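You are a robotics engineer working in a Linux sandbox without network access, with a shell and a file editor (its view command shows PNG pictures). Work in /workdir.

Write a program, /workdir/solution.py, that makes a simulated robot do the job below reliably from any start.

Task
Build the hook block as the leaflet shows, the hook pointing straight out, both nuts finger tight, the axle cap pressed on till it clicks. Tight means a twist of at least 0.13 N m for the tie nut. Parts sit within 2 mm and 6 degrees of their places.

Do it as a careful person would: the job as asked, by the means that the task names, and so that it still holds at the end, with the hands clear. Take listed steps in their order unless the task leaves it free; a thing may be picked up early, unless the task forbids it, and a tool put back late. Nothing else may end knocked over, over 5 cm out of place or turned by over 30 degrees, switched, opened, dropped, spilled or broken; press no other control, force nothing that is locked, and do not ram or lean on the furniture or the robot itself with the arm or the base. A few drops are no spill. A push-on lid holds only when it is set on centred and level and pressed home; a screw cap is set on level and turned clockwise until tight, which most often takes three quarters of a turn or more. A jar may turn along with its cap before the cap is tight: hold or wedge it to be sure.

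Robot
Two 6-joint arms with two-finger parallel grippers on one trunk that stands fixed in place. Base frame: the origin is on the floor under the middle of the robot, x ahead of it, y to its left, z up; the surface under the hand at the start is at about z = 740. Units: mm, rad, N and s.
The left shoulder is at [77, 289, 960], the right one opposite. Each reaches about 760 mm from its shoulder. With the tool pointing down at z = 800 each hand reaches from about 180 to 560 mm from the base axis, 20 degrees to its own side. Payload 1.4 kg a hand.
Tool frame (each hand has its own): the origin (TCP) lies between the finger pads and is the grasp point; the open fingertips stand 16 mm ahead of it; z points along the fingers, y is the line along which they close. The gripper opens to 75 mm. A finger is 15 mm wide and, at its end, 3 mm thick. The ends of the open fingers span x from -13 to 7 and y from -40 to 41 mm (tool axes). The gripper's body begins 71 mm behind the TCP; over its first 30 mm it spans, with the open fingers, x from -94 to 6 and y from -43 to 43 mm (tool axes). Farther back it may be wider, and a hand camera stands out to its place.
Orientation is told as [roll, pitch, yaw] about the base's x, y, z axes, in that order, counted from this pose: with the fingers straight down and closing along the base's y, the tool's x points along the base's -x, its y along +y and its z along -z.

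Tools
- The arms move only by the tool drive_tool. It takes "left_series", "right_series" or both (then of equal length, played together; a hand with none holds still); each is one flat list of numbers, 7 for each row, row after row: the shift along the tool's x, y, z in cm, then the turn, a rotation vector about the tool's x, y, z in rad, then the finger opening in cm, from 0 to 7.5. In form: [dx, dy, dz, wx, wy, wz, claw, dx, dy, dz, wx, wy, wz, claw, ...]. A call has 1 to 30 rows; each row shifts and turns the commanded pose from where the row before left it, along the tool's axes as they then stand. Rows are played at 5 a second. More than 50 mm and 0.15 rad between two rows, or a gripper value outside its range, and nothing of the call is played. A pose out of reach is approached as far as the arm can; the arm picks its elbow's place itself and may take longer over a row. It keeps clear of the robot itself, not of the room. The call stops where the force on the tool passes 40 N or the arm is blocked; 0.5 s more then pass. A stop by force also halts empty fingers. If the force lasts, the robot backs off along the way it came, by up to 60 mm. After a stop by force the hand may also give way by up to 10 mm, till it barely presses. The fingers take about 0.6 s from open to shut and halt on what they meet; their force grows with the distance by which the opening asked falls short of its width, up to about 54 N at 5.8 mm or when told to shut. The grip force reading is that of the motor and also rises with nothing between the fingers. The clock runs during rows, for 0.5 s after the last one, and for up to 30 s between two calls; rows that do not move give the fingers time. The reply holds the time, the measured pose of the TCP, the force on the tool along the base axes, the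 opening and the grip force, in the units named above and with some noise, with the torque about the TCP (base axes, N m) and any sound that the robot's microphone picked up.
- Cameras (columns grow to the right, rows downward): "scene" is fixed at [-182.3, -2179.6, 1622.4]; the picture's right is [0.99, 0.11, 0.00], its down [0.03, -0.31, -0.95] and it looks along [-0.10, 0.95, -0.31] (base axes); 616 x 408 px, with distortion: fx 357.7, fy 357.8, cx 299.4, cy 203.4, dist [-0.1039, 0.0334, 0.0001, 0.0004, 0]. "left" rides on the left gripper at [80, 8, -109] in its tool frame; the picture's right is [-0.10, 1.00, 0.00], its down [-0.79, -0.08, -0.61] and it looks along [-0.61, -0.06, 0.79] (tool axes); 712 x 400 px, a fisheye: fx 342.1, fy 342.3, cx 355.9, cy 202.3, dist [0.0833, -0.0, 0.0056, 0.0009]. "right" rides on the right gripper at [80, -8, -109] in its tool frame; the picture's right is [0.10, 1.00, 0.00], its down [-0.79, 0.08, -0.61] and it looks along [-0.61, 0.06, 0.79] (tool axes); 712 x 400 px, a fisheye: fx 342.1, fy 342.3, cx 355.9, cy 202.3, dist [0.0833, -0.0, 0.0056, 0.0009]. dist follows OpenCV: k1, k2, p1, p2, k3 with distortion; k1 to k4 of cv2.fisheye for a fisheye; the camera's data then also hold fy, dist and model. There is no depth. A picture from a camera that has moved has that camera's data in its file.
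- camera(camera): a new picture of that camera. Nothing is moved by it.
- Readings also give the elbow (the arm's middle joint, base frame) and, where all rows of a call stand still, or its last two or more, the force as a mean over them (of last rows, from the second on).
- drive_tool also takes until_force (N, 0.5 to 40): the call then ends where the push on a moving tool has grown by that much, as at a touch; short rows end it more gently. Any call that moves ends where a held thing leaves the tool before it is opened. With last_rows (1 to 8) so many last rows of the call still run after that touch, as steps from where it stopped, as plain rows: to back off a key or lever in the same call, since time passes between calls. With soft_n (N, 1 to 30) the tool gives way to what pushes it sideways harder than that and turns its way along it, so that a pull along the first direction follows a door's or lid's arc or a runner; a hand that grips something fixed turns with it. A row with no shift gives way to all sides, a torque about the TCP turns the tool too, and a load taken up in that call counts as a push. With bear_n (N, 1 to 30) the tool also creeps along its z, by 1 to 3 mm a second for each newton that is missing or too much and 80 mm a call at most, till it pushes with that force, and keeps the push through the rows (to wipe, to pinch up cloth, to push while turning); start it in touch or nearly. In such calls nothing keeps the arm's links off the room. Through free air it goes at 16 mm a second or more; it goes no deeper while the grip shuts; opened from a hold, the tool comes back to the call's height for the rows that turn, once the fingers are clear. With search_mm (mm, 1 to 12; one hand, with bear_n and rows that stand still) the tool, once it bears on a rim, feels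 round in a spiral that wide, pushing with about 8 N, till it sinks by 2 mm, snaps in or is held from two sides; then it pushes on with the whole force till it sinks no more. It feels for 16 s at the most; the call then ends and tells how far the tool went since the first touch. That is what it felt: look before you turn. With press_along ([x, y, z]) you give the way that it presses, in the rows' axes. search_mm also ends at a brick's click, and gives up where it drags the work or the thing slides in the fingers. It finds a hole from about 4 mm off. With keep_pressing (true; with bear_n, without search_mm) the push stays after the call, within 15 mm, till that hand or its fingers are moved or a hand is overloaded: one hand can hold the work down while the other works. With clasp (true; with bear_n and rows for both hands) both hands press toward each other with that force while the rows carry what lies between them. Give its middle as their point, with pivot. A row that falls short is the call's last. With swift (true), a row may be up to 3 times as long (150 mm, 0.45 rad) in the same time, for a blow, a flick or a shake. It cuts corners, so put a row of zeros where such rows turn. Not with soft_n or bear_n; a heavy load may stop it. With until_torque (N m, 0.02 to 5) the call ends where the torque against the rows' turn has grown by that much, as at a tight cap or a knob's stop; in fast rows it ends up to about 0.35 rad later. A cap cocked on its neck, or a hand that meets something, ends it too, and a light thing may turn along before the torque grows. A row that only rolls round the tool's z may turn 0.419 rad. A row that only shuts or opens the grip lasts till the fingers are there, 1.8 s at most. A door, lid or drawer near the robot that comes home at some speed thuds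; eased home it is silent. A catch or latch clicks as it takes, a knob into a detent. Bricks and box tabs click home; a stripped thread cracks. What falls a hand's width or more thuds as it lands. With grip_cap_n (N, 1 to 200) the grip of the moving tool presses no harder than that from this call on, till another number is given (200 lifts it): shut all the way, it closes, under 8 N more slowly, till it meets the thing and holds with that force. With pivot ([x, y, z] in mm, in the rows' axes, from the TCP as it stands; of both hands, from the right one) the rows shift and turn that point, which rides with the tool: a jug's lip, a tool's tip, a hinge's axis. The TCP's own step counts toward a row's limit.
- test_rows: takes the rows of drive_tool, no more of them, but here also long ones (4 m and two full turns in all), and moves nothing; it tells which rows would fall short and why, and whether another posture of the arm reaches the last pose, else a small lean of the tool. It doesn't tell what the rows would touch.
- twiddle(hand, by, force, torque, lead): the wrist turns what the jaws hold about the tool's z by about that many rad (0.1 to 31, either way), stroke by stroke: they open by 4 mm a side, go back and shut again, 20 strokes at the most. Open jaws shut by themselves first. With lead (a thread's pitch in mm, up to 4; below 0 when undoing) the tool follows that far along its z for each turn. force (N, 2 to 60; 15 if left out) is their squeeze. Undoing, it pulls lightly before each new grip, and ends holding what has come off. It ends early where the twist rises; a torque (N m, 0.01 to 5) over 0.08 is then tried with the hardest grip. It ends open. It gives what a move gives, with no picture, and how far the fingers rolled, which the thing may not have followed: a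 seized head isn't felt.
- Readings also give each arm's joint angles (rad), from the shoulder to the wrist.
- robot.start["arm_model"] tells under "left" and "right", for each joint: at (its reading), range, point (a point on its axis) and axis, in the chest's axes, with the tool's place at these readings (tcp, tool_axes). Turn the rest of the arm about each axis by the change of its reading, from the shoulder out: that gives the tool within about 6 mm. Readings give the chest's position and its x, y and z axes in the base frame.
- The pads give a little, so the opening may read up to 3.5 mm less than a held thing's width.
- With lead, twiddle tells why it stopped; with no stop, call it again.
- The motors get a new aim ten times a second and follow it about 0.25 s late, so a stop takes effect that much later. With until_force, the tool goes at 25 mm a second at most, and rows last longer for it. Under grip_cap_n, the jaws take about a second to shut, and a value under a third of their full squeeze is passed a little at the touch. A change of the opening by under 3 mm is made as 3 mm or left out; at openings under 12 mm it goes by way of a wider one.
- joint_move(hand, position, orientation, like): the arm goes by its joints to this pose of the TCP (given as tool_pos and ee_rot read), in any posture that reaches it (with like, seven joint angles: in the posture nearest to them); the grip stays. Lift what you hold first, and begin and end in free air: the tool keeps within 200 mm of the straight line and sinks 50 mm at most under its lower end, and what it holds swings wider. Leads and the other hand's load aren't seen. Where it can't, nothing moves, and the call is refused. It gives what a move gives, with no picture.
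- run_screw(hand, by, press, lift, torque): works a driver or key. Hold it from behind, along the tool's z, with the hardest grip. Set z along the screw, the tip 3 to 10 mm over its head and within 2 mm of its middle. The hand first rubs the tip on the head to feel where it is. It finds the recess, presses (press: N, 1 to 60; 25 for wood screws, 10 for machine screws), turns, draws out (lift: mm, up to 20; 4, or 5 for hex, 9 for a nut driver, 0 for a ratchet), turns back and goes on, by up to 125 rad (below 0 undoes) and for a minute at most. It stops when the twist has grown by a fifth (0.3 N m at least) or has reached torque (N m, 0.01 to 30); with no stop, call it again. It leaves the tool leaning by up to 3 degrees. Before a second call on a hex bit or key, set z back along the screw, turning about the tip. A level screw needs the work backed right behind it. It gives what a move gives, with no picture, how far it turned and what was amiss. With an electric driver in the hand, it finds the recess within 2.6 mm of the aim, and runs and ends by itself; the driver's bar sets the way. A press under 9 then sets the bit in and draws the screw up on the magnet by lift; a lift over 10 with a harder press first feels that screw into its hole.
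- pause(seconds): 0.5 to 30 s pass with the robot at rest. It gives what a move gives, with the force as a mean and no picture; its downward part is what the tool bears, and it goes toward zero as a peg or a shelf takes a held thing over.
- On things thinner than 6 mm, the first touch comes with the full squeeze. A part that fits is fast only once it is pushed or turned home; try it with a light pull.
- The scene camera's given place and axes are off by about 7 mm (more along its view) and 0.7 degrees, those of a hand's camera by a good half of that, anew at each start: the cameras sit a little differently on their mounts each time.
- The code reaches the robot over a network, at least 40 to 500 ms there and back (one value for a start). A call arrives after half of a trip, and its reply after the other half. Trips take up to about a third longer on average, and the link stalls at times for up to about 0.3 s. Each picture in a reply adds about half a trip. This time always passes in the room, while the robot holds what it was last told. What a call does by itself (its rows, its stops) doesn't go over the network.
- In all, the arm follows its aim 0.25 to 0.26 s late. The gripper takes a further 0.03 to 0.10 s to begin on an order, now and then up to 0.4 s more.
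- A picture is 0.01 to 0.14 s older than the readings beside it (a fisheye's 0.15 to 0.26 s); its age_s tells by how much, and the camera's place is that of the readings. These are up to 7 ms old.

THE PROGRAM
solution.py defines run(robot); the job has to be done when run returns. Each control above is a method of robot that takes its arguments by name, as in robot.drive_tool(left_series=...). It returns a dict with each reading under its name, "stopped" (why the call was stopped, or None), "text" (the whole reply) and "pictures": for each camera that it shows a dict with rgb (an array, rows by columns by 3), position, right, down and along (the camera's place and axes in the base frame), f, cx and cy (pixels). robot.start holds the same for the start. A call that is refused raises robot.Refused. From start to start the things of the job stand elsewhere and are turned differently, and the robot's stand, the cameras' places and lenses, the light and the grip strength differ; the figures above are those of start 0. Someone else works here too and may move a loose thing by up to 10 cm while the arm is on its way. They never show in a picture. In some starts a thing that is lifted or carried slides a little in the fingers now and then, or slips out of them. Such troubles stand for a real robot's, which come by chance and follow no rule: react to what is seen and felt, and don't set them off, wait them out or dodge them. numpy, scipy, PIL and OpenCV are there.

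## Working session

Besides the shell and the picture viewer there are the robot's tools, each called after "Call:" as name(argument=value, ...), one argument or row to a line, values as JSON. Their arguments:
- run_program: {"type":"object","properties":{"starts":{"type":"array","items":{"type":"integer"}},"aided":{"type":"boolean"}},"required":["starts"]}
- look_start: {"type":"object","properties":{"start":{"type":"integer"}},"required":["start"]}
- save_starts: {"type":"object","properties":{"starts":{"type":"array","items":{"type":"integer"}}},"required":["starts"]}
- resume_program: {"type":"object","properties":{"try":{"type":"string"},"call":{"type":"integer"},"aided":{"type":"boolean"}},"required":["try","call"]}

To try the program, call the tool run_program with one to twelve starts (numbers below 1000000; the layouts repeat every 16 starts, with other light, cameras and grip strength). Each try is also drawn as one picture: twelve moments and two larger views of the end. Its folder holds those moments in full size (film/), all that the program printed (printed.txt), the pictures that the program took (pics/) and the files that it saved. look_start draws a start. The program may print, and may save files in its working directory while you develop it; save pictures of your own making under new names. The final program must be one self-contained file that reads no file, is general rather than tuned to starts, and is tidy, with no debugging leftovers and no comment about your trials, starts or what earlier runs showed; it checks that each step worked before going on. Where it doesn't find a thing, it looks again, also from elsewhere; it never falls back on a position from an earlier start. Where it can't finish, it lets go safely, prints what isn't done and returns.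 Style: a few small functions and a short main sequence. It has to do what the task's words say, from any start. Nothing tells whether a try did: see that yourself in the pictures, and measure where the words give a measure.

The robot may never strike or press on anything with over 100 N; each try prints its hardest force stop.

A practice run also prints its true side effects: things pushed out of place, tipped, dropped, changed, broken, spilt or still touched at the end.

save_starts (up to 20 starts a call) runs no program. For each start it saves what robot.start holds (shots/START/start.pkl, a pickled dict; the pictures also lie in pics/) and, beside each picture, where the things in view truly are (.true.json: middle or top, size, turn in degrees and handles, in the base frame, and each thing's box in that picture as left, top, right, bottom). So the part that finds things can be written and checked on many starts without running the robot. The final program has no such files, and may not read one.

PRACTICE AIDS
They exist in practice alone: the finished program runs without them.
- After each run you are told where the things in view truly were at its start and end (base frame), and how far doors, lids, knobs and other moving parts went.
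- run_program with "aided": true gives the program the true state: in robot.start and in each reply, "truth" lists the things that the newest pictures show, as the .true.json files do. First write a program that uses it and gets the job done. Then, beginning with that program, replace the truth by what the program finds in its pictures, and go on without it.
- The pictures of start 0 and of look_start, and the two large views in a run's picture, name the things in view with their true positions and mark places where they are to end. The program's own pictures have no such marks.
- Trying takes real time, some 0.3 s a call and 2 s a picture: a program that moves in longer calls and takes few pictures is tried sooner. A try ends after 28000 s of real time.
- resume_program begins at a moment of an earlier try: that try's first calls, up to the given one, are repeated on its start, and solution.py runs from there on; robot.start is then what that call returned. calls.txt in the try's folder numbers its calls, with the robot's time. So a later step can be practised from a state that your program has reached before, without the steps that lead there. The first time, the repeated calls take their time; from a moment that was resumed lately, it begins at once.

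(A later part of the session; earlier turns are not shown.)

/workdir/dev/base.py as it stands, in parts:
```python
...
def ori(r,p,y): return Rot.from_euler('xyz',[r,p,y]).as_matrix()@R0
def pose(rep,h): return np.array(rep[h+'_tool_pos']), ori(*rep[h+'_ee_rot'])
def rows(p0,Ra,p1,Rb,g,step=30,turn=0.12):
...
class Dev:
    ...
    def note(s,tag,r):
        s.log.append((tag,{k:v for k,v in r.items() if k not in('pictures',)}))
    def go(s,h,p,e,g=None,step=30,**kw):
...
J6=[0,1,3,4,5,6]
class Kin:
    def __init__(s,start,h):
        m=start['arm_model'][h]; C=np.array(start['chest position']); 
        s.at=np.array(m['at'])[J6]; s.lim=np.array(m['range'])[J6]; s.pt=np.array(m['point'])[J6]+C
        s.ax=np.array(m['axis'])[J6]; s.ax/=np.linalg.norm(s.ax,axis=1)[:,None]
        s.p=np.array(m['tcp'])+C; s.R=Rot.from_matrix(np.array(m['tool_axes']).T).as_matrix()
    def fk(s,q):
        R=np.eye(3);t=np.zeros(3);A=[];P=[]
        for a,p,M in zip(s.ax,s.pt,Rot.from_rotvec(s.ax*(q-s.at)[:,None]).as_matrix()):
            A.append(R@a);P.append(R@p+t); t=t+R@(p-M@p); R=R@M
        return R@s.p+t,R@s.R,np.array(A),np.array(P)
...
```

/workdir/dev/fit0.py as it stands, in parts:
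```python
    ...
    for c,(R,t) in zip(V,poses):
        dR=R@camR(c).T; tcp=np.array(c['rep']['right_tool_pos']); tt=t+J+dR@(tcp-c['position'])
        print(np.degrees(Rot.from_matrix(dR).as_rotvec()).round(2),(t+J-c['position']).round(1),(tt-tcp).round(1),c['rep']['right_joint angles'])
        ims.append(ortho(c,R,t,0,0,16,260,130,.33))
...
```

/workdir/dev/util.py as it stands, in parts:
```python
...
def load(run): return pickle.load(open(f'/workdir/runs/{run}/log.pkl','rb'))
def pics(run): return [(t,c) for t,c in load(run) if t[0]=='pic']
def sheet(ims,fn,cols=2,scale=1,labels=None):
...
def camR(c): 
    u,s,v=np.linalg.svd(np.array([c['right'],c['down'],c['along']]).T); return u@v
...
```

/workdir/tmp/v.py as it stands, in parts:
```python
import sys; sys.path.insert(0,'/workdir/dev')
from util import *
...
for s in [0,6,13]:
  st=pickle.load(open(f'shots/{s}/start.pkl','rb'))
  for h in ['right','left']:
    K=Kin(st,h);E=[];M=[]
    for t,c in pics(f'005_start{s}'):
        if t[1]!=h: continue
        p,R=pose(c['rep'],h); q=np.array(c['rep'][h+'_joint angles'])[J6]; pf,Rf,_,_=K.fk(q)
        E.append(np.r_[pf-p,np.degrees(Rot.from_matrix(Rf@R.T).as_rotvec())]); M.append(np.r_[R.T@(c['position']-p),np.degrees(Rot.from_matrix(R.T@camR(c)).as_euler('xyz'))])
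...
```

View /workdir/tmp/a.png

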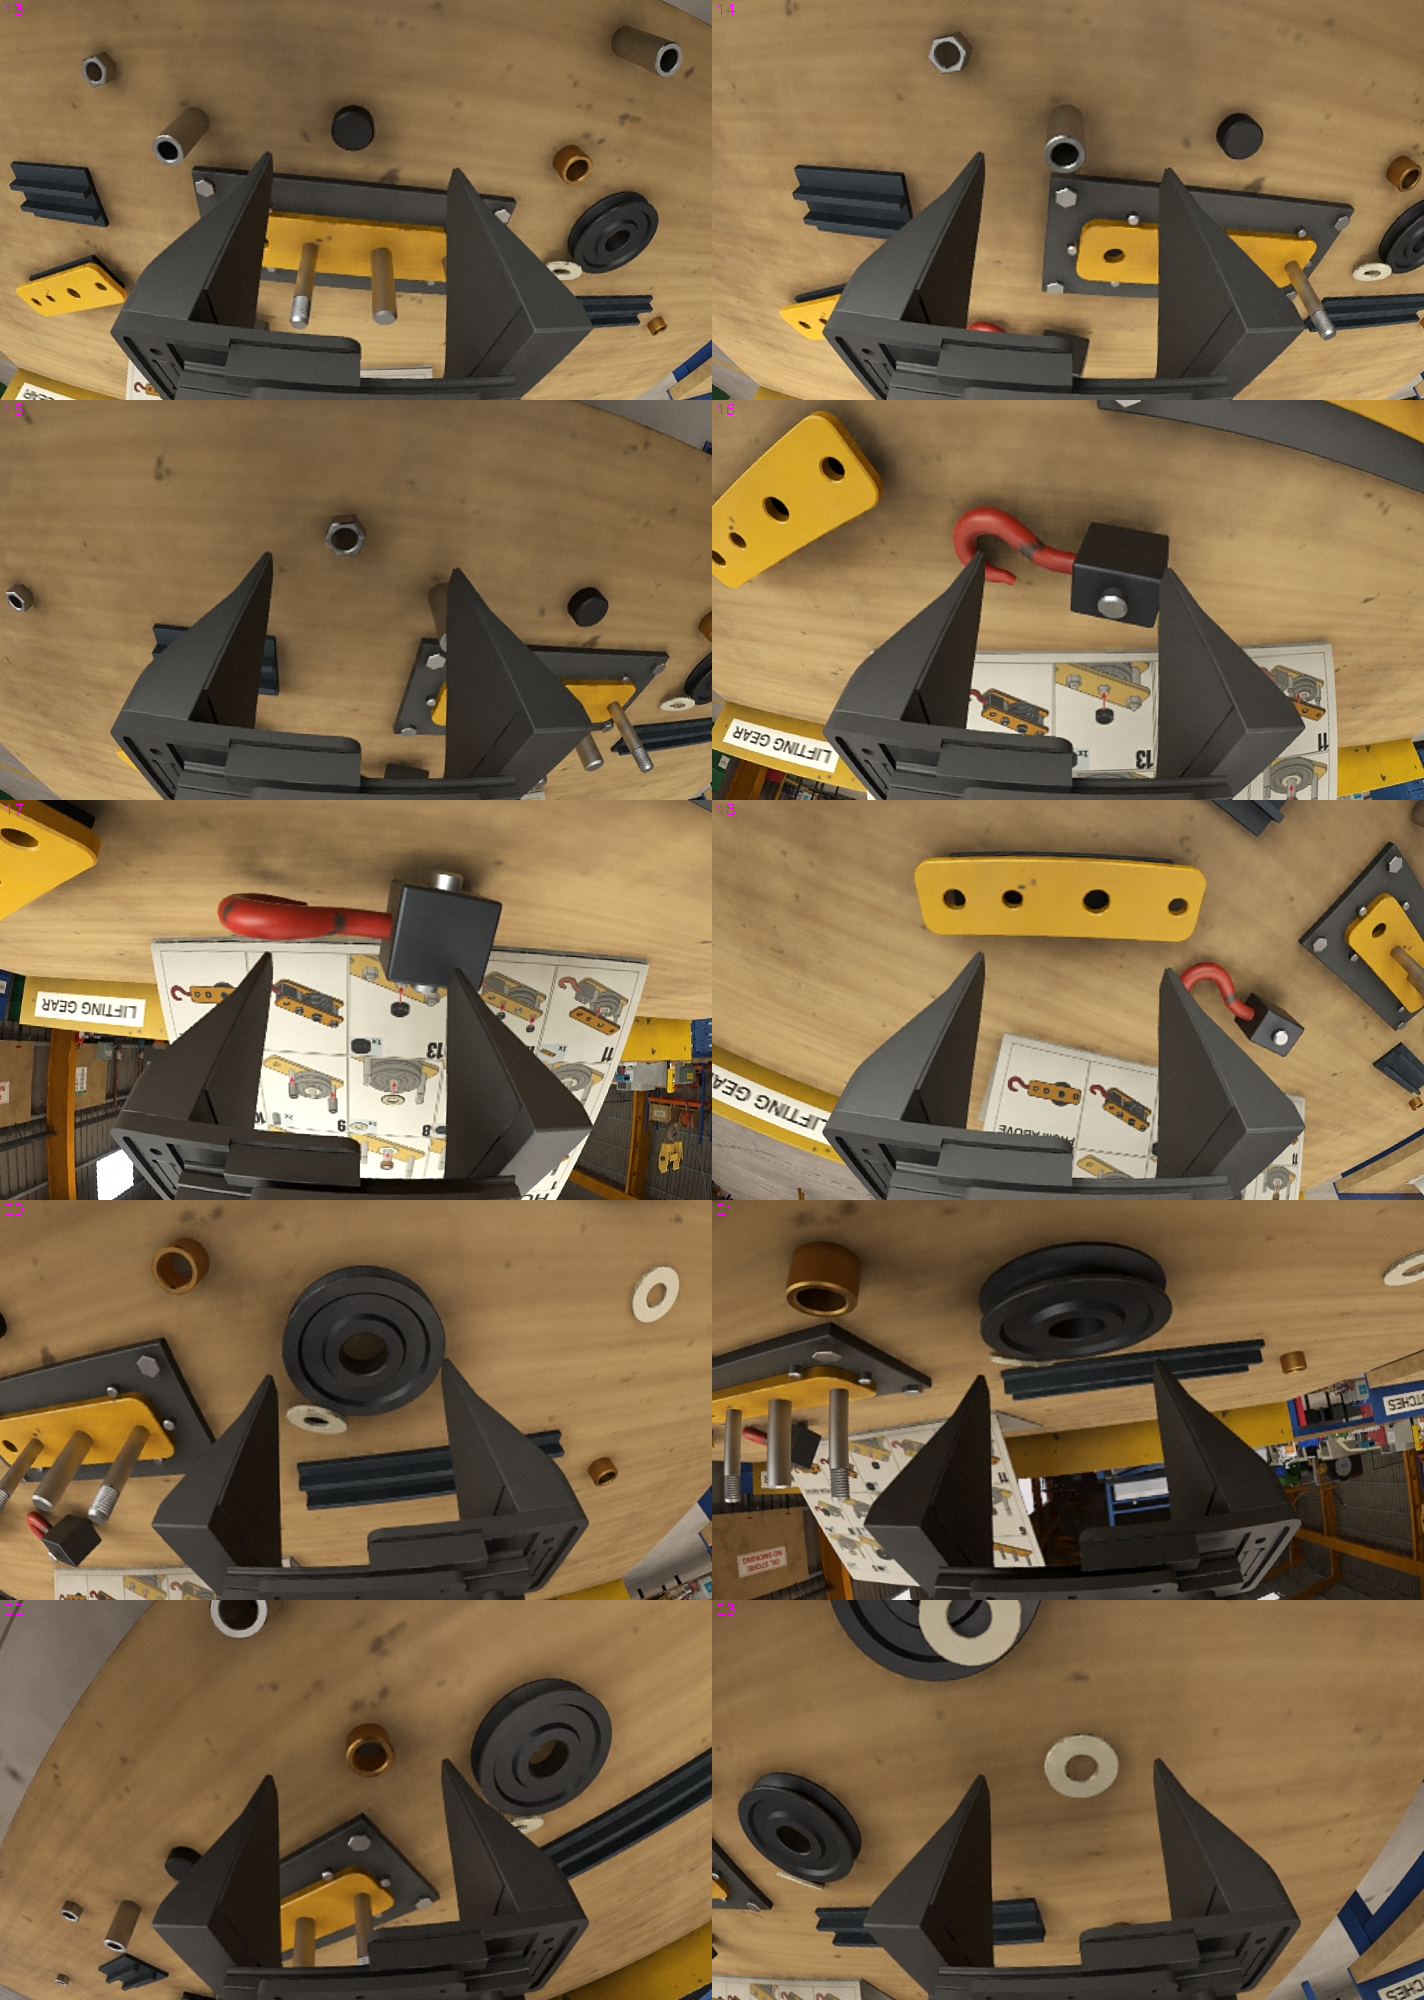

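```bash
cd /workdir; python3 -c "
import sys; sys.path.insert(0,'dev')
from util import *
P=pics('004_start0')
ims=[]
for i in (15,23):
    im=P[i][1]['rgb'].astype(float); im=(255*(im/255)**.6).astype('u1')
    ims+= [im[140:260,190:310],im[140:260,410:530]]
sheet(ims,'tmp/a.png',cols=2,scale=6)
for i in range(5): print(P[i][1]['rep']['right_gripper_width'])
sheet([P[i][1]['rgb'] for i in (1,2,3,4)],'tmp/b.png',cols=2)
"
```

```text
74.9
50.0
24.8
0.0
74.9
```

View /workdir/tmp/a.png

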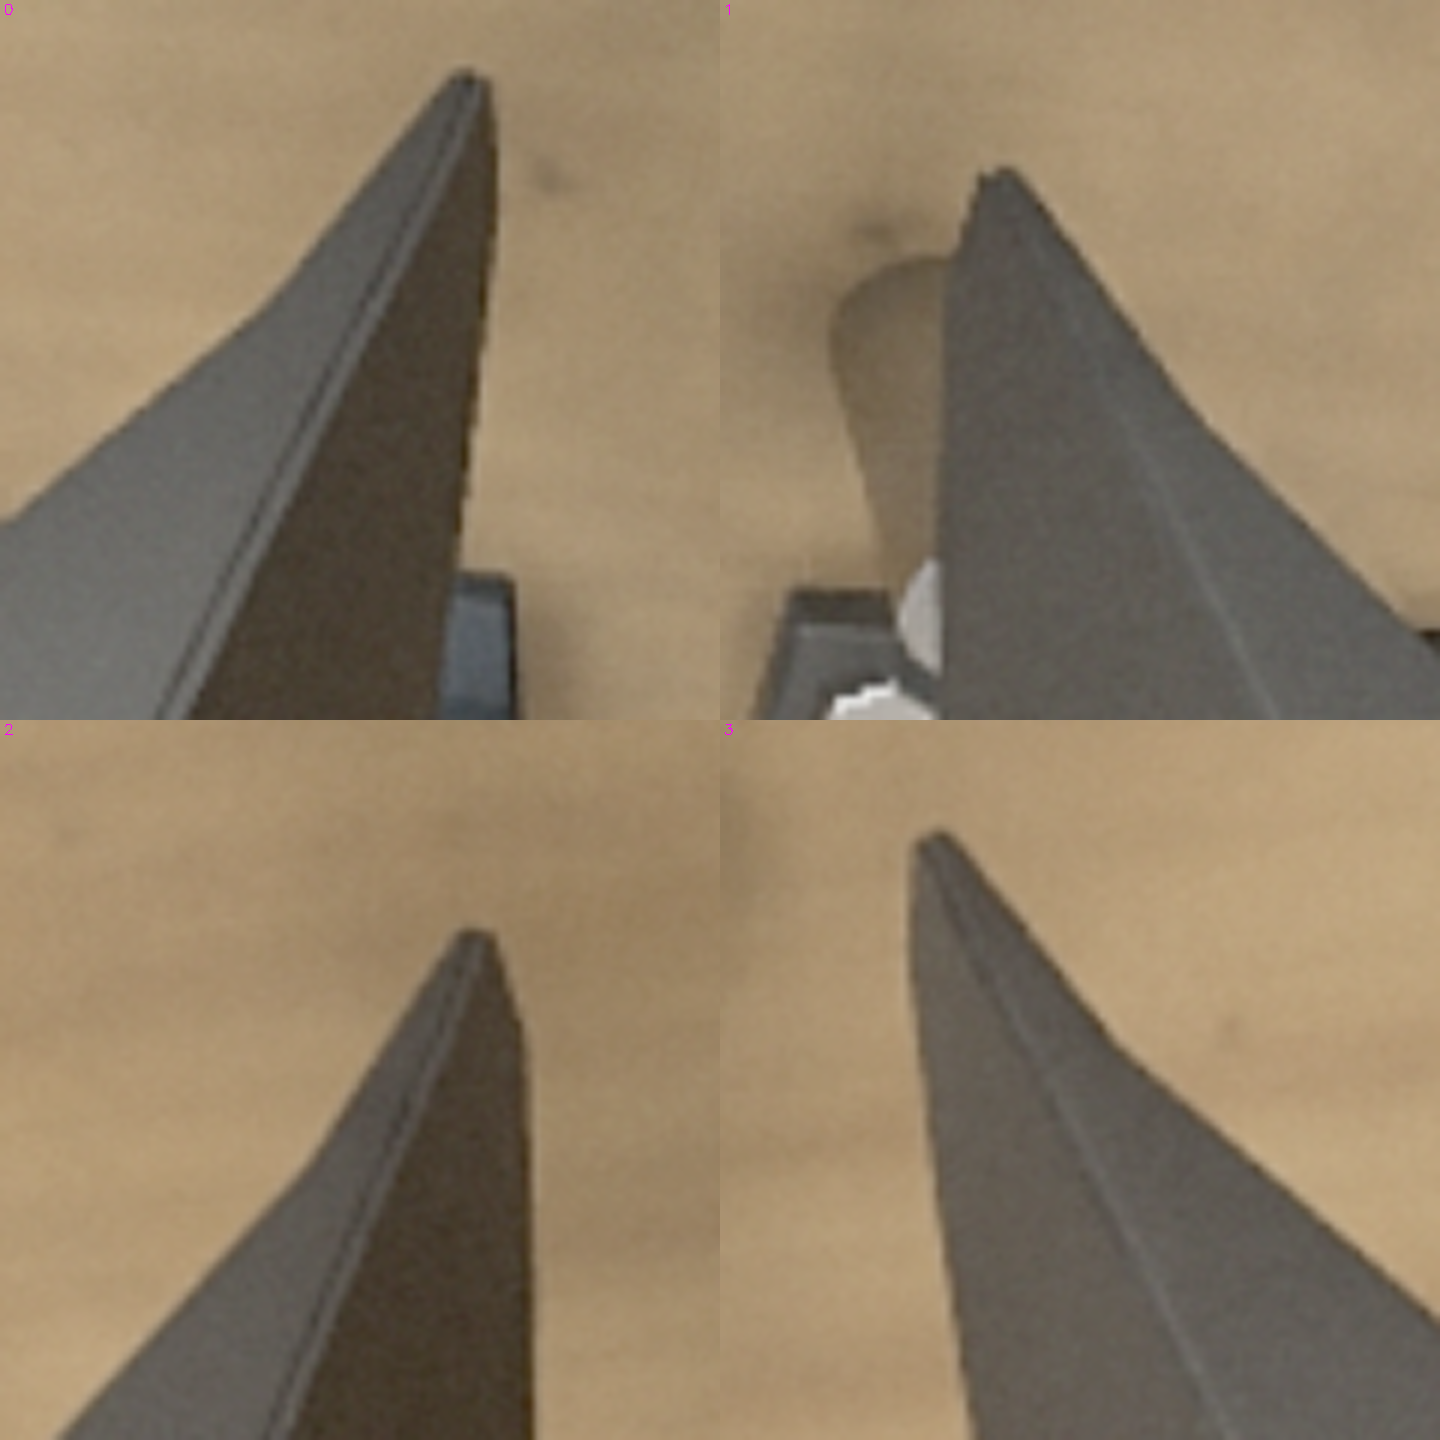

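View /workdir/tmp/b.png

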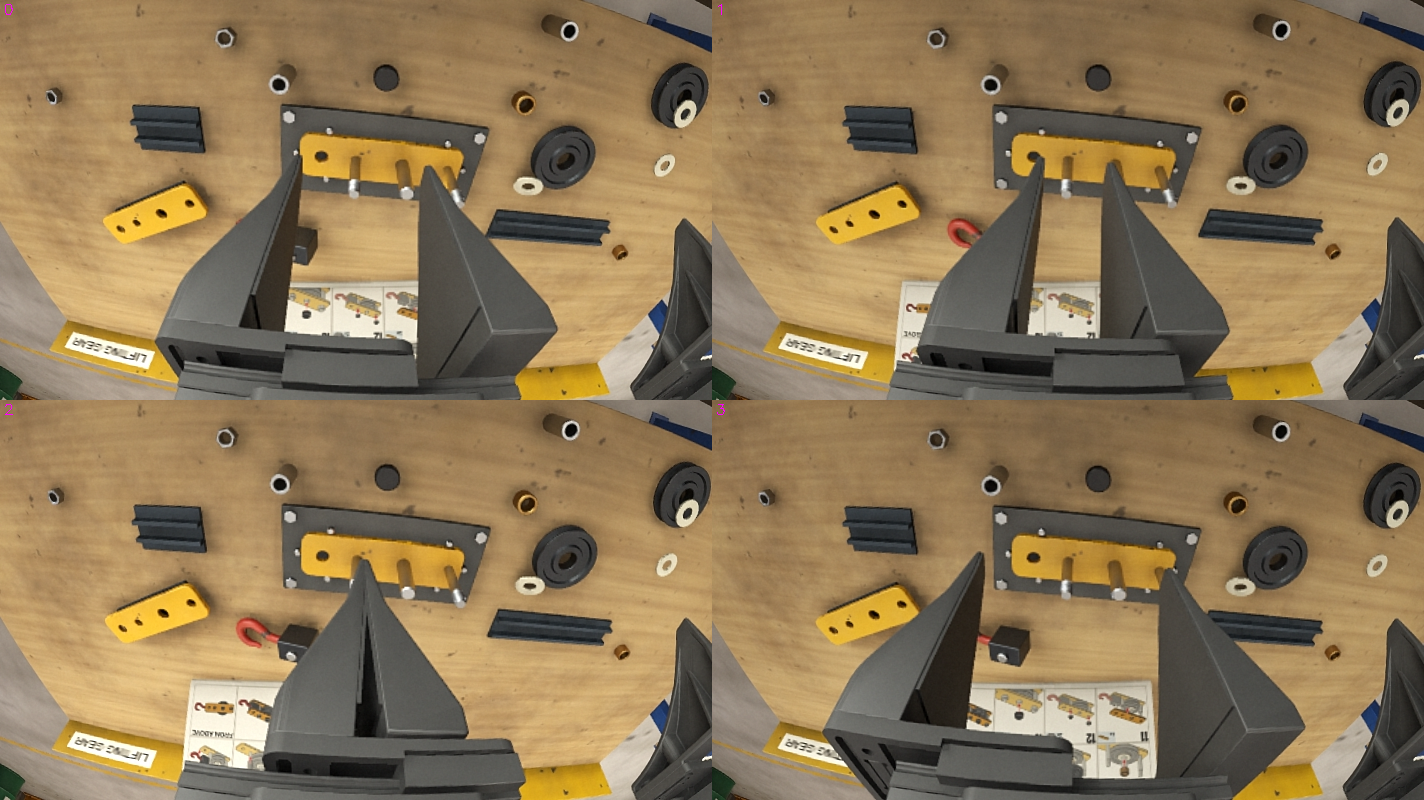

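```bash
mkdir -p /workdir/src && cd /workdir && cat > src/a_geometry.py <<'EOF'
"""Builds the hook block on its jig, guided by the two hand cameras.

All places are in the jig's frame, in mm: the origin is on the table under the middle of the
studded cheek, z is up and the hook is to point along -y. Poses are 4 x 4 matrices.
"""
import itertools

import cv2
import numpy as np
from numpy.linalg import inv, norm
from scipy.ndimage import gaussian_filter1d, maximum_filter
from scipy.spatial.transform import Rotation


class Trouble(Exception):
    """A step did not work."""


# ---------------------------------------------------------------- poses

def pose(shift=(0, 0, 0), turn=(0, 0, 0)):
    T = np.eye(4)
    T[:3, 3] = shift
    T[:3, :3] = turn if np.ndim(turn) == 2 else cv2.Rodrigues(np.array(turn, float))[0]
    return T


def spin(yaw):
    return pose(turn=(0, 0, yaw))


def carry(T, points):
    return np.asarray(points) @ T[:3, :3].T + T[:3, 3]


def rotvec(T):
    return Rotation.from_matrix(T[:3, :3]).as_rotvec()


def nudged(T, step):
    """T turned about its own origin by step[:3] and shifted by step[3:], in the outer axes."""
    return pose(T[:3, 3] + step[3:], pose(turn=step[:3])[:3, :3] @ T[:3, :3])


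def gap(A, B):
    """The step that nudges A to B."""
    return np.r_[rotvec(B @ inv(A)), B[:3, 3] - A[:3, 3]]


def raised(T, height):
    return pose((0, 0, height)) @ T


def unit(v):
    return v / (norm(v, axis=-1, keepdims=True) + 1e-12)


def spread(tilt, yaw, level, height):
    """The covariance of a step, from its deviations in rad and mm."""
    return np.diag(np.square([tilt, tilt, yaw, level, level, height]))


def distance_to(solid, points):
    """Signed distance from a solid: (pose of its foot, half width, half length, corner radius, height)."""
    T, half_x, half_y, corner, height = solid
    p = carry(inv(T), points)
    x, y = abs(p[..., 0]) - half_x + corner, abs(p[..., 1]) - half_y + corner
    side = np.hypot(x.clip(0), y.clip(0)) + np.maximum(x, y).clip(None, 0) - corner
    end = abs(p[..., 2] - height / 2) - height / 2
    return np.hypot(side.clip(0), end.clip(0)) + np.maximum(side, end).clip(None, 0)


def post(x, y, z, radius, height):
    return pose((x, y, z)), radius, radius, radius, height


EOF
cat > src/b_outlines.py <<'EOF'
# ---------------------------------------------------------------- outlines
# An outline has a row for each edge point: its place, the edge's direction (the inside lies to
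# its left in a picture) and the colour step from outside to inside (zeros: any step).

ANY, DARK, LIGHT = (0, 0, 0), (-1, 0, 0), (1, 0, 0)
HOOK_HOLE, AXLE, STUDS = -69.0, 24.0, (-30.0, 78.0)
CHEEK_TOP, AXLE_TOP, STUD_TOP = 16.0, 74.0, 83.0


def edge_points(places, directions, cue):
    return np.hstack([places, np.broadcast_to(directions, places.shape), np.broadcast_to(cue, places.shape)])


def line(a, b, cue=ANY, step=3):
    a, b = np.array(a, float), np.array(b, float)
    count = max(2, round(norm(b - a) / step))
    return edge_points(a + np.outer((np.arange(count) + .5) / count, b - a), unit(b - a), cue)


def circle(x, y, z, radius, cue=ANY, count=32):
    angle = np.arange(count) * 2 * np.pi / count
    c, s = np.cos(angle), np.sin(angle)
    return edge_points(np.c_[x + radius * c, y + radius * s, z + 0 * c], np.c_[-s, c, 0 * c], cue)


def rectangle(half_x, half_y, corner, z, cue, step=6):
    x, y = half_x - corner, half_y - corner
    return np.vstack([line((s * half_x, -s * y, z), (s * half_x, s * y, z), cue, step) for s in (1, -1)]
                     + [line((s * x, s * half_y, z), (-s * x, s * half_y, z), cue, step / 2) for s in (1, -1)])


def facing(outline, eye):
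    """Which points of a level outline lie on the side towards the eye."""
    return ((eye[:2] - outline[:, :2]) * outline[:, [4, 3]] * (1, -1)).sum(1) > 0


def flanks(x, y, low, high, radius, eye, cue=ANY):
    """The two sides of an upright cylinder."""
    away = np.array([x, y, 0]) - eye * (1, 1, 0)
    if norm(away) < 2 * radius:
        return np.empty((0, 9))
    sine = radius / norm(away)
    right, back = np.cross(unit(away), (0, 0, radius)) * np.sqrt(1 - sine ** 2), unit(away) * radius * sine
    foot, head = (x, y, low) - back, (x, y, high) - back
    return np.vstack([line(foot + right, head + right, cue), line(head - right, foot - right, cue)])


def jig_outline(eye):
    plate = rectangle(55, 118, 4, 7.3, DARK)
    plate[facing(plate, eye), 2] = 2.5
    parts = [plate, rectangle(27, 94, 13, 15.5, LIGHT), circle(0, HOOK_HOLE, CHEEK_TOP, 7.5, DARK, 16)]
    parts += [circle(x, y, 12.6, 6.8, LIGHT, 12) for x in (-43.9, 43.9) for y in (-107, 107)]
    for y, radius, top in (STUDS[0], 6, STUD_TOP), (STUDS[1], 6, STUD_TOP), (AXLE, 8, AXLE_TOP):
        parts += [flanks(0, y, CHEEK_TOP + 8, top - 3, radius, eye), circle(0, y, top, radius - 1.2, ANY, 16)]
    return np.vstack(parts)


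JIG_SOLIDS = [(pose(), 55, 118, 3, 8), (pose((0, 0, 8)), 27, 94, 12, 8), post(0, AXLE, 16, 8, AXLE_TOP - 16),
              *(post(0, y, 16, 6, STUD_TOP - 16) for y in STUDS),
              *(post(x, y, 8, 7.5, 5) for x in (-44, 44) for y in (-107, 107))]


EOF
cat > src/c_view.py <<'EOF'
# ---------------------------------------------------------------- pictures

class View:
    """A hand camera's picture, with the camera's pose."""

    def __init__(self, picture, T):
        self.T, self.lens = T, np.array(picture['dist'])
        self.focal = np.array([picture['f'], picture['fy']])
        self.middle = np.array([picture['cx'], picture['cy']])
        rgb = picture['rgb'].astype(np.float32)
        red, green, blue = rgb[::4, ::4].reshape(-1, 3).T
        woody = (red > 1.08 * green) & (green > 1.15 * blue) & (blue > .35 * red) & (red > 70)
        self.wood = np.median(np.c_[red, green, blue][woody], axis=0) if woody.sum() > 200 else np.float32([170, 135, 90])
        self.rgb = rgb * np.float32(170 / self.wood[0])
        self.free = np.ones(rgb.shape[:2], np.uint8)

    def project(self, points):
        p = carry(inv(self.T), points)
        r = np.hypot(p[..., :1], p[..., 1:2]) + 1e-9
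        angle = np.arctan2(r, p[..., 2:])
        return self.middle + self.focal * p[..., :2] / r * angle * np.polyval([*self.lens[::-1], 1], angle ** 2)

    def on_level(self, pixels, z):
        """Where the rays through these pixels meet the level z."""
        flat = (np.asarray(pixels, float) - self.middle) / self.focal
        angle = r = norm(flat, axis=-1, keepdims=True) + 1e-9
        for _ in range(10):
            angle = r / np.polyval([*self.lens[::-1], 1], angle ** 2)
        rays = np.concatenate([flat / r * np.sin(angle), np.cos(angle)], -1) @ self.T[:3, :3].T
        return self.T[:3, 3] + rays * (self.T[2, 3] - z) / np.maximum(-rays[..., 2:], 1e-3)

    @staticmethod
    def sample(image, pixels):
        return cv2.remap(image, np.atleast_3d(pixels.astype(np.float32)).reshape(len(pixels), -1, 2), None,
                         cv2.INTER_LINEAR).reshape(pixels.shape[:-1] + image.shape[2:])

    def shows(self, points, solids=()):
        """Which points are in the picture, and hidden neither by the hand nor by one of the solids."""
        seen = self.sample(self.free, self.project(points)) > 0
        sight = points[:, None] + unit(self.T[:3, 3] - points)[:, None] * np.arange(0, 130, 3.)[:, None]
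        for solid in solids:
            distance = distance_to(solid, sight)
            seen &= (distance.min(1) > 1.5) | (abs(distance[:, 0]) < 1.5)
        return seen

    def normals(self, T, outline):
        pixels = self.project(carry(T, outline[:, :3]))
        along = unit(self.project(carry(T, outline[:, :3] + .1 * outline[:, 3:6])) - pixels)
        return pixels, along[:, ::-1] * (1, -1)

    def steps(self, pixels, inward, cue, reach):
        """How strong an edge there is at each half pixel along the normals."""
        offsets = np.arange(-reach - 2, reach + 2.1, .5)
        profile = self.sample(self.rgb, pixels[:, None] + offsets[:, None] * inward[:, None])
        slope = 2 * gaussian_filter1d(profile, 1.4, axis=1, order=1)
        return offsets, np.where(cue.any(1)[:, None], (slope * cue[:, None]).sum(2), norm(slope, axis=2) / 1.5)

    def edges(self, T, outline, reach):
        """The edge nearest to each point of the outline: its pixel, normal and weight."""
        pixels, inward = self.normals(T, outline)
        offsets, strength = self.steps(pixels, inward, outline[:, 6:], reach)
        left, middle, right = strength[:, 2:-4], strength[:, 3:-3], strength[:, 4:-2]
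        peaks = np.where((middle >= left) & (middle > right), middle.clip(0), 0)
        best = np.arange(len(pixels)), (np.sqrt(peaks) * np.exp(-.5 * (offsets[3:-3] / reach) ** 2)).argmax(1)
        fine = (left - right)[best] / np.minimum((left - 2 * middle + right)[best], -1e-6) / 4
        found = pixels + (offsets[3:-3][best[1]] + fine.clip(-.5, .5))[:, None] * inward
        return found, inward, ((peaks[best] - 2) / 8).clip(0, 1)

    def slide(self, T, outline, reach):
        """The pose shifted across the line of sight to where the outline matches best."""
        pixels, inward = self.normals(T, outline)
        grid = np.arange(-reach, reach + .1, 1 if reach < 12 else 2)
        shifts = np.stack(np.meshgrid(grid, grid), -1).reshape(-1, 2)
        places = pixels[:, None] + shifts
        slope = (self.sample(self.rgb, places + inward[:, None]) - self.sample(self.rgb, places - inward[:, None])) / 2
        cue = outline[:, None, 6:]
        strength = np.where(cue.any(2), (slope * cue).sum(2), norm(slope, axis=2) / 1.5)
        match = np.tanh(strength.clip(0) / 15).mean(0) * (1 - .1 * (shifts ** 2).sum(1) / reach ** 2)
        middle = carry(T, outline[:, :3].mean(0))
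        return pose(self.on_level(self.project(middle) + shifts[match.argmax()], middle[2]) - middle) @ T

    def fit(self, shape, guess, doubt, solids=(), search=0, start=None, reaches=(4, 3, 2, 1.5, 1.5)):
        """Fits a shape's pose. Returns it, the share of its edges that match, and what the picture tells of it."""
        T = guess if start is None else start
        outline = shape(carry(inv(T), self.T[:3, 3]))
        outline = outline[self.shows(carry(T, outline[:, :3]), solids)]
        if len(outline) < 12:
            return guess, 0., np.zeros((6, 6))
        if search:
            return self.fit(shape, guess, doubt, solids, 0, self.slide(T, outline, search), reaches)
        trust = inv(doubt)
        for reach in reaches:
            found, inward, weight = self.edges(T, outline, reach)
            for _ in range(2):
                trials = np.array([carry(nudged(T, step), outline[:, :3]) for step in np.eye(7, 6, -1) * 1e-4])
                miss = ((self.project(trials) - found) * inward).sum(2)
                slope, miss = (miss[1:] - miss[0]) * 1e4, miss[0]
                weighted = slope * weight / (1 + (3 * miss / reach) ** 2) / reach ** 2
                told = weighted @ slope.T
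                T = nudged(T, -np.linalg.solve(told + trust, weighted @ miss + trust @ gap(guess, T)))
        return T, (weight * np.exp(-miss ** 2)).sum() / (len(miss) + 4), told


EOF
cat > dev/fingers.py <<'EOF'
import sys; sys.path.insert(0,'/workdir/dev')
for f in 'a_geometry b_outlines c_view'.split(): exec(open(f'/workdir/src/{f}.py').read())
import pickle
from util import load,pics,sheet,camR
from base import ori
from scipy.optimize import least_squares
np.set_printoptions(linewidth=200,suppress=True,precision=2)
def mount(h):
    return pose((80,8 if h=='left' else -8,-109),Rotation.from_euler('xyz',[-37.7,0,95.6 if h=='left' else 84.4],degrees=True).as_matrix())
V=[]
for s in range(16):
    st=pickle.load(open(f'shots/{s}/start.pkl','rb'))
    for h in('left','right'):
        c=st['pictures'][h]; Tt=pose(st[h+'_tool_pos'],ori(*st[h+'_ee_rot'])); Tc=pose(c['position'],camR(c)); M=inv(Tt)@Tc
        if s<3: print(h,gap(mount(h),M)*[57,57,57,1,1,1],c['position'],c['right'])
        V.append([(s,h),c,st[h+'_gripper_width']])
for i,(t,c) in enumerate(pics('004_start0')):
    h=t[1]
    if i<4 or i>12: V.append([(0,h),c,c['rep'][h+'_gripper_width']])
# inner: (x,z) polyline on y=w/2 ; outer: (x,t,z)
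g=np.array([6,16, -5,16, -25,-4, -45,-24,   2.5, 5.5,-4, 13,-22, 22,-38.])
def fing(g,w):
    out=[]
    for s in(-1,1):
        y=w/2
        P=[(g[6],y,g[7]),(g[4],y,g[5]),(g[2],y,g[3]),(g[0],y,16),(6.5,y+g[8],16),(6.5,y+g[9],g[10]),(6.5,y+g[11],g[12]),(6.5,y+g[13],g[14])]
        P=np.array(P)*[1,s,1]
        if s<0: P=P[::-1]
        for k,(a,b) in enumerate(zip(P,P[1:])):
            n=[10,10,6,4,12,10,8][k if s>0 else 6-k]
            out.append(edge_points(a+np.outer((np.arange(n)+.5)/n,b-a),unit(b-a),DARK))
    return np.vstack(out)
D={k:np.zeros(6) for k,_,_ in V}
views=[View(c,mount(k[1])) for k,c,w in V]
for sgn in (1,-1):
    o=fing(g,75); o[:,3:6]*=sgn; print(sgn,views[-1].edges(np.eye(4),o,10)[2].mean(), views[-1].steps(*views[-1].normals(np.eye(4),o),o[:,6:],10)[1].max(1).mean())
pickle.dump(V,open('tmp/fingV.pkl','wb'))
EOF
python3 dev/fingers.py
```

```text
left [ 0.09 -0.05 -0.08  1.29 -0.34 -0.63] [ 237.4  108.6 1080.3] [0.1 1.  0. ]
right [ 0.05  0.04 -0.05 -0.18  1.    0.26] [ 213.1 -168.  1099.7] [-0.1   0.99  0.  ]
left [ 0.06 -0.07  0.05  1.78 -0.52 -0.6 ] [ 253.6  215.1 1081.4] [0.1  0.99 0.  ]
right [ 0.01 -0.02  0.05  0.2   0.72  0.09] [ 186.   -70.4 1079.5] [-0.1   1.    0.01]
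left [ 0.08  0.03  0.1  -0.63  0.74 -0.7 ] [ 237.1  116.2 1080.2] [0.1  0.99 0.  ]
right [ 0.03 -0.01  0.08 -0.3  -0.2   0.1 ] [ 229.4 -134.9 1079.9] [-0.1  1.   0. ]
1 0.20276414180795352 5.63653671151648
-1 0.9754151592652003 39.27163345416387
```

```bash
cd /workdir; cat > dev/t.py <<'EOF'
import sys; sys.path.insert(0,'/workdir/dev')
for f in 'a_geometry b_outlines c_view'.split(): exec(open(f'/workdir/src/{f}.py').read())
import pickle
from util import load,pics,sheet,camR
from base import ori,Kin,J6
np.set_printoptions(linewidth=200,suppress=True,precision=2)
def mount(h):
    return pose((80,8 if h=='left' else -8,-109),Rotation.from_euler('xyz',[-37.7,0,95.6 if h=='left' else 84.4],degrees=True).as_matrix())
L=load('005_start0')
for t,r in L[-14:]: print(t,r['right_tool_pos'],r['right_ee_rot'],r['right_joint angles'],r['right_ft_force'])
for s in (0,6,13):
  for h in('left','right'):
    K=Kin(pickle.load(open(f'shots/{s}/start.pkl','rb')),h)
    E=[];F=[];G=[]
    for t,c in pics(f'005_start{s}'):
        if t[1]!=h: continue
        r=c['rep'];Tt=pose(r[h+'_tool_pos'],ori(*r[h+'_ee_rot'])); Tc=pose(c['position'],camR(c)); p,R,_,_=K.fk(np.array(r[h+'_joint angles'])[J6]); Tk=pose(p,R)
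        E.append(gap(mount(h),inv(Tt)@Tc)*[57,57,57,1,1,1]);F.append(gap(mount(h),inv(Tk)@Tc)*[57,57,57,1,1,1]);G.append(gap(Tk,Tt)*[57,57,57,1,1,1])
    print(s,h,np.mean(E,0),np.std(E,0),'|',np.std(F,0),'|',np.mean(G,0),np.std(G,0))
print(c['position'],c['right'],c['down'],repr(c['right']))
st=pickle.load(open(f'shots/0/start.pkl','rb')); print(st['arm_model']['right'])
EOF
python3 dev/t.py
```

```text
('step', [0, 0, 1]) [380.3, -149.8, 883.0] [-0.005, -0.002, -0.002] [0.393, 0.518, 0.0, 1.557, 1.066, 1.576, 0.394] [0.3, 0.1, -0.7]
('step', [0, 0, -1]) [380.1, -149.5, 882.7] [-0.005, -0.002, 0.0] [0.394, 0.518, 0.0, 1.559, 1.066, 1.576, 0.394] [-0.2, 0.3, 0.7]
('step', [0, 0, -1]) [379.8, -149.4, 881.8] [-0.005, -0.002, 0.0] [0.394, 0.52, 0.0, 1.56, 1.063, 1.576, 0.394] [2.3, 0.6, 0.0]
('step', [0, 0, -1]) [379.8, -149.4, 881.0] [-0.005, 0.0, 0.0] [0.394, 0.52, 0.0, 1.564, 1.059, 1.576, 0.394] [0.9, 1.0, 1.1]
('step', [0, 0, -1]) [379.7, -149.4, 881.0] [-0.005, 0.0, 0.0] [0.394, 0.52, 0.0, 1.564, 1.059, 1.576, 0.394] [0.7, 1.2, 0.3]
('step', [0, 0, 0]) [379.7, -149.4, 880.9] [-0.005, 0.0, 0.0] [0.394, 0.52, 0.0, 1.564, 1.059, 1.576, 0.394] [1.1, 0.9, 0.3]
('step', [0, 0, 0]) [379.7, -149.4, 880.9] [-0.005, 0.0, 0.0] [0.394, 0.52, 0.0, 1.564, 1.059, 1.576, 0.394] [0.9, 1.0, 0.5]
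('step', [0, 0, 0]) [379.7, -149.4, 880.9] [-0.005, 0.0, 0.0] [0.394, 0.52, 0.0, 1.564, 1.059, 1.576, 0.394] [2.0, 0.2, 0.3]
('step', [3, 0, 0]) [383.0, -149.6, 880.4] [-0.005, -0.001, -0.002] [0.391, 0.529, 0.0, 1.552, 1.061, 1.576, 0.393] [-6.9, -2.6, -0.9]
('step', [-3, 0, 0]) [380.1, -150.1, 880.0] [-0.005, 0.0, 0.0] [0.393, 0.522, 0.0, 1.566, 1.058, 1.576, 0.393] [4.9, 1.6, 0.1]
('step', [0, 3, 0]) [380.6, -147.5, 881.2] [-0.005, -0.004, 0.002] [0.398, 0.524, 0.0, 1.557, 1.059, 1.576, 0.398] [-3.0, -1.7, 0.2]
('step', [0, -3, 0]) [380.4, -149.6, 880.2] [-0.005, -0.002, -0.002] [0.393, 0.522, 0.0, 1.564, 1.058, 1.576, 0.394] [3.2, 1.9, 1.0]
('step', [0, 0, 3]) [380.0, -149.3, 882.4] [-0.005, 0.0, 0.0] [0.394, 0.518, 0.0, 1.559, 1.066, 1.576, 0.394] [-0.1, 0.4, -1.4]
('step', [0, 0, -3]) [380.2, -150.0, 880.5] [-0.005, 0.0, -0.002] [0.393, 0.52, 0.0, 1.564, 1.058, 1.576, 0.394] [-6.1, -1.9, -1.1]
0 left [ 0.03 -0.01 -0.08  0.68 -0.64 -0.82] [0.07 0.07 0.04 0.49 0.65 0.37] | [0.07 0.08 0.05 0.34 0.53 0.32] | [-0.   -0.01  0.03  0.33  0.14 -0.09] [0.05 0.05 0.07 0.25 0.25 0.24]
0 right [ 0.03  0.02 -0.06  0.05  0.54  0.12] [0.08 0.06 0.05 0.41 0.29 0.29] | [0.07 0.06 0.05 0.49 0.36 0.38] | [ 0.01 -0.03  0.    0.21  0.11 -0.12] [0.05 0.06 0.06 0.23 0.26 0.3 ]
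6 left [-0.   -0.   -0.02 -0.61  0.09 -0.41] [0.06 0.04 0.04 0.34 0.7  0.31] | [0.06 0.04 0.04 0.37 0.62 0.34] | [ 0.    0.02 -0.01 -0.12 -0.06 -0.17] [0.05 0.07 0.06 0.3  0.24 0.22]
6 right [-0.05 -0.01 -0.01  0.44 -0.14  0.1 ] [0.06 0.07 0.05 0.33 0.28 0.22] | [0.05 0.06 0.04 0.32 0.32 0.29] | [ 0.01 -0.04 -0.01  0.02  0.06 -0.06] [0.05 0.05 0.06 0.25 0.19 0.21]
13 left [-0.04 -0.04 -0.07 -0.41 -0.99 -0.49] [0.08 0.06 0.06 0.79 0.49 0.63] | [0.08 0.06 0.06 0.8  0.47 0.66] | [-0.   -0.01 -0.02  0.    0.05 -0.13] [0.06 0.05 0.04 0.23 0.3  0.28]
13 right [-0.03 -0.06 -0.06  0.66  0.4   0.23] [0.06 0.07 0.06 0.36 0.45 0.38] | [0.06 0.07 0.05 0.38 0.41 0.36] | [-0.01 -0.01 -0.02 -0.09  0.08 -0.02] [0.05 0.07 0.06 0.18 0.28 0.31]
[386.4 154.4 985.7] [ 1.   -0.06  0.07] [-0.07 -0.01  1.  ] array([ 1.  , -0.06,  0.07])
{'at': [0.46565, 0.14364, 0.0, 1.62734, 1.36851, 1.56608, 0.46408], 'range': [[-2.58309, 3.01942], [-1.53589, 2.05949], [0.0, 0.0], [0.03491, 3.05433], [-1.53589, 1.53589], [0.03491, 3.10669], [-2.05949, 2.05949]], 'point': [[60.0, -300.0, -40.9], [77.9, -291.0, 0.0], [77.9, -291.0, 0.0], [111.6, -274.0, 261.3], [336.8, -160.8, 271.4], [372.2, -143.1, 197.4], [336.9, -160.6, 162.1]], 'axis': [[0.0, 0.0, 1.0], [-0.4491, 0.8935, 0.0], [0.0, 0.0, 0.0], [-0.4491, 0.8935, 0.0], [-0.4491, 0.8935, 0.0], [-0.8935, -0.4491, -0.002], [-0.0004, 0.0052, -1.0]], 'slides': [False, False, False, False, False, False, False], 'tcp': [292.9, -160.0, 31.1], 'tool_axes': [[-1.0, -0.0017, 0.0004], [-0.0017, 1.0, 0.0052], [-0.0004, 0.0052, -1.0]]}
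```

```bash
cd /workdir; cat > dev/hdr.py <<'EOF'
import sys,pickle,glob,time; sys.path.insert(0,'/workdir/dev')
for f in sorted(glob.glob('/workdir/src/[a-y]_*.py')): exec(compile(open(f).read(),f,'exec'))
from util import load,pics,sheet,camR
from base import ori
np.set_printoptions(linewidth=200,suppress=True,precision=2)
DEG=np.array([57.3,57.3,57.3,1,1,1])
def draw(view,items,crop=None,k=3,gamma=.8):
    """items: list of (T,outline or shape,colour)"""
    im=(255*(view.rgb.clip(0,255)/255)**gamma).astype('u1'); pts=[]
    for T,o,col in items:
        if callable(o): o=o(carry(inv(T),view.T[:3,3]))
        pts.append((view.project(carry(T,o[:,:3])),col))
    if crop is None: x0,y0,x1,y1=0,0,712,400
    elif np.isscalar(crop):
        m=(pts[0][0].min(0)+pts[0][0].max(0))/2; x0=int(np.clip(m[0]-crop,0,712-2*crop));y0=int(np.clip(m[1]-crop,0,400-2*crop));x1=x0+2*crop;y1=y0+2*crop
    else: x0,y0,x1,y1=crop
    im=cv2.resize(im[y0:y1,x0:x1],None,fx=k,fy=k,interpolation=cv2.INTER_CUBIC)
    for uv,col in pts:
        for u,v in uv:
            if abs(u)<2000 and abs(v)<2000: cv2.circle(im,(int(((u-x0+.5)*k-.5)*16),int(((v-y0+.5)*k-.5)*16)),14,col,-1,cv2.LINE_AA,4)
    return im
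EOF
cat > dev/fingers.py <<'EOF'
exec(open('/workdir/dev/hdr.py').read())
from scipy.optimize import least_squares
def mount(h):
    return pose((80,8 if h=='left' else -8,-109),Rotation.from_euler('xyz',[-37.7,0,95.6 if h=='left' else 84.4],degrees=True).as_matrix())
V=pickle.load(open('tmp/fingV.pkl','rb'))
g=np.array([6,16, -5,15, -25,-4, -45,-24,   2.5, 5.5,-4, 13,-22, 22,-38.,0,0])
def fing(g,w):
    out=[]
    for s in(-1,1):
        y=w/2+g[15]
        P=[(g[6],y,g[7]),(g[4],y,g[5]),(g[2],y,g[3]),(g[0],y,16),(g[0],y+g[8],16),(6.5,y+g[9],g[10]),(6.5,y+g[11],g[12]),(6.5,y+g[13],g[14])]
        P=np.array(P)*[1,s,1]
        if s>0: P=P[::-1]
        for k,(a,b) in enumerate(zip(P,P[1:])):
            n=[10,10,6,3,12,10,8][k if s<0 else 6-k]
            out.append(edge_points(a+np.outer((np.arange(n)+.5)/n,b-a),unit(b-a),DARK))
    return np.vstack(out)
views=[View(c,mount(k[1])) for k,c,w in V]
keys=sorted({k for k,_,_ in V}); D={k:np.eye(4) for k in keys}
doubt=spread(.005,.005,4,4)
for it in range(5):
    data=[]
    for k in keys:
        idx=[i for i,v in enumerate(V) if v[0]==k]
        i=idx[-1]
        if it==0:
            best=max([views[i].fit(lambda e:fing(g,V[i][2]),np.eye(4),doubt,search=16,start=pose((0,0,dz)),reaches=(8,6,4,3,2)) for dz in(-4,0,4)],key=lambda r:r[1]); D[k]=best[0]
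        for i in idx: data.append((keys.index(k),i,*views[i].edges(D[k],fing(g,V[i][2]),[5,4,3,2,2][it])))
    free=[0,2,3,4,6,8,9,10,11,13,15]
    x0=np.concatenate([g[free]]+[gap(np.eye(4),D[k]) for k in keys]); sc=np.r_[np.ones(len(free)),np.tile([.005]*3+[1]*3,len(keys))]
    def f(x):
        gg=g.copy(); gg[free]=x[:len(free)]; st=x[len(free):].reshape(-1,6); O={}
        r=[]
        for ki,i,found,inward,w in data:
            wd=V[i][2]
            if wd not in O: O[wd]=fing(gg,wd)[:,:3]
            m=((views[i].project(carry(nudged(np.eye(4),st[ki]),O[wd]))-found)*inward).sum(1)
            r.append(w*m/np.sqrt(np.sqrt(1+(m/.5)**2))/(1+(m/3)**2))
        return np.r_[np.concatenate(r),(st/[.005,.005,.005,3,3,3]).ravel()*.7]
    r=least_squares(f,x0,x_scale=sc,max_nfev=6); g[free]=r.x[:len(free)]; st=r.x[len(free):].reshape(-1,6)
    for k,s in zip(keys,st): D[k]=nudged(np.eye(4),s)
    print(g,np.median(abs(r.fun)),st.mean(0)*DEG,st.std(0)*DEG)
print(st*DEG)
pickle.dump((g,D),open('tmp/fing.pkl','wb'))
sheet([draw(views[i],[(D[V[i][0]],fing(g,V[i][2]),(0,255,0))],(200,130,520,260),2.5) for i in (0,5,12,33,34,35,38,46)],'tmp/a.png',2)
EOF
time python3 dev/fingers.py
```

```text
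[  6.15  16.    -5.63  14.81 -20.13  -4.   -52.46 -24.     3.78   6.76  -3.59  15.38 -22.    21.79 -38.    -0.16   0.  ] 0.1776075083703057 [-0.01  0.   -0.   -0.53  0.03 -0.4 ] [0.21 0.11 0.09 1.69 1.27 1.89]
[  5.11  16.    -6.99  15.86 -23.61  -4.   -56.7  -24.     3.11   5.25  -2.61  13.31 -22.    20.13 -38.     0.23   0.  ] 0.03288067932457092 [ 0.02 -0.   -0.03  0.24 -0.23 -0.04] [0.17 0.07 0.11 1.44 1.32 1.76]
[  6.07  16.    -6.48  15.81 -22.69  -4.   -54.43 -24.     2.97   5.78  -2.47  13.8  -22.    20.53 -38.     0.03   0.  ] 0.012023972080463427 [ 0.01 -0.   -0.01 -0.1  -0.19 -0.29] [0.13 0.05 0.09 1.36 1.16 1.64]
[  5.75  16.    -6.63  15.91 -22.43  -4.   -52.71 -24.     2.96   6.05  -4.79  13.14 -22.    19.82 -38.    -0.02   0.  ] 0.0 [-0.01 -0.01  0.01  0.19 -0.15 -0.11] [0.08 0.07 0.08 1.24 1.1  1.59]
[  5.56  16.    -6.75  15.79 -22.47  -4.   -53.9  -24.     2.97   6.07  -5.4   12.96 -22.    19.61 -38.     0.01   0.  ] 0.0 [-0.01 -0.    0.02  0.19 -0.05 -0.07] [0.08 0.06 0.08 1.31 1.04 1.72]
[[-0.11 -0.09  0.2   2.03 -0.47 -1.16]
 [-0.06  0.19  0.   -0.3   0.11  3.13]
 [ 0.05 -0.05 -0.06 -1.5  -0.33 -3.24]
 [ 0.02 -0.01 -0.05 -0.08  0.28 -0.53]
 [ 0.    0.01  0.   -0.05  0.75  1.25]
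 [ 0.02 -0.   -0.04  0.31  0.12 -1.16]
 [-0.04 -0.05  0.04  1.43 -0.73 -0.94]
 [ 0.   -0.01 -0.   -1.37  0.42 -1.05]
 [-0.14 -0.09  0.1  -0.73 -1.83 -0.92]
 [-0.08 -0.02  0.14 -0.2  -0.23  1.21]
 [ 0.03 -0.03  0.03  0.71  0.63  0.28]
 [-0.07 -0.04  0.06 -2.26 -1.45  1.93]
 [-0.03  0.03  0.   -0.63 -0.59  1.07]
 [-0.08  0.01  0.06  0.04  0.35  0.72]
 [-0.05 -0.09  0.01  0.12  1.23  2.27]
 [ 0.13  0.04 -0.19  3.89  1.09 -1.67]
 [-0.01 -0.   -0.02  0.56 -0.2   3.26]
 [ 0.02 -0.01  0.02  2.65 -3.08  3.33]
 [-0.09  0.02  0.02 -0.33  1.24  0.63]
 [-0.04  0.01  0.08  2.11 -0.34 -2.13]
 [ 0.05 -0.01 -0.04  0.55  0.9  -3.05]
 [ 0.05  0.03 -0.06  1.75  2.48  0.11]
 [ 0.02  0.01 -0.01 -0.14  0.24 -0.5 ]
 [-0.09 -0.02  0.07  0.78 -1.11 -1.16]
 [-0.12  0.12  0.05  0.03  1.19 -1.47]
 [ 0.11 -0.17  0.01 -1.09  0.61  0.94]
 [-0.07 -0.03  0.16 -0.78 -0.44  0.42]
 [-0.    0.    0.03 -2.03 -1.51  0.14]
 [-0.1   0.01  0.08  0.45 -0.59 -3.04]
 [-0.1   0.03  0.05  0.6   0.13 -1.21]
 [ 0.08  0.06 -0.1   0.64 -0.32  0.9 ]
 [ 0.24 -0.   -0.09 -0.93 -0.12 -0.58]]
real	0m33.308s
user	0m39.308s
sys	0m0.460s
```

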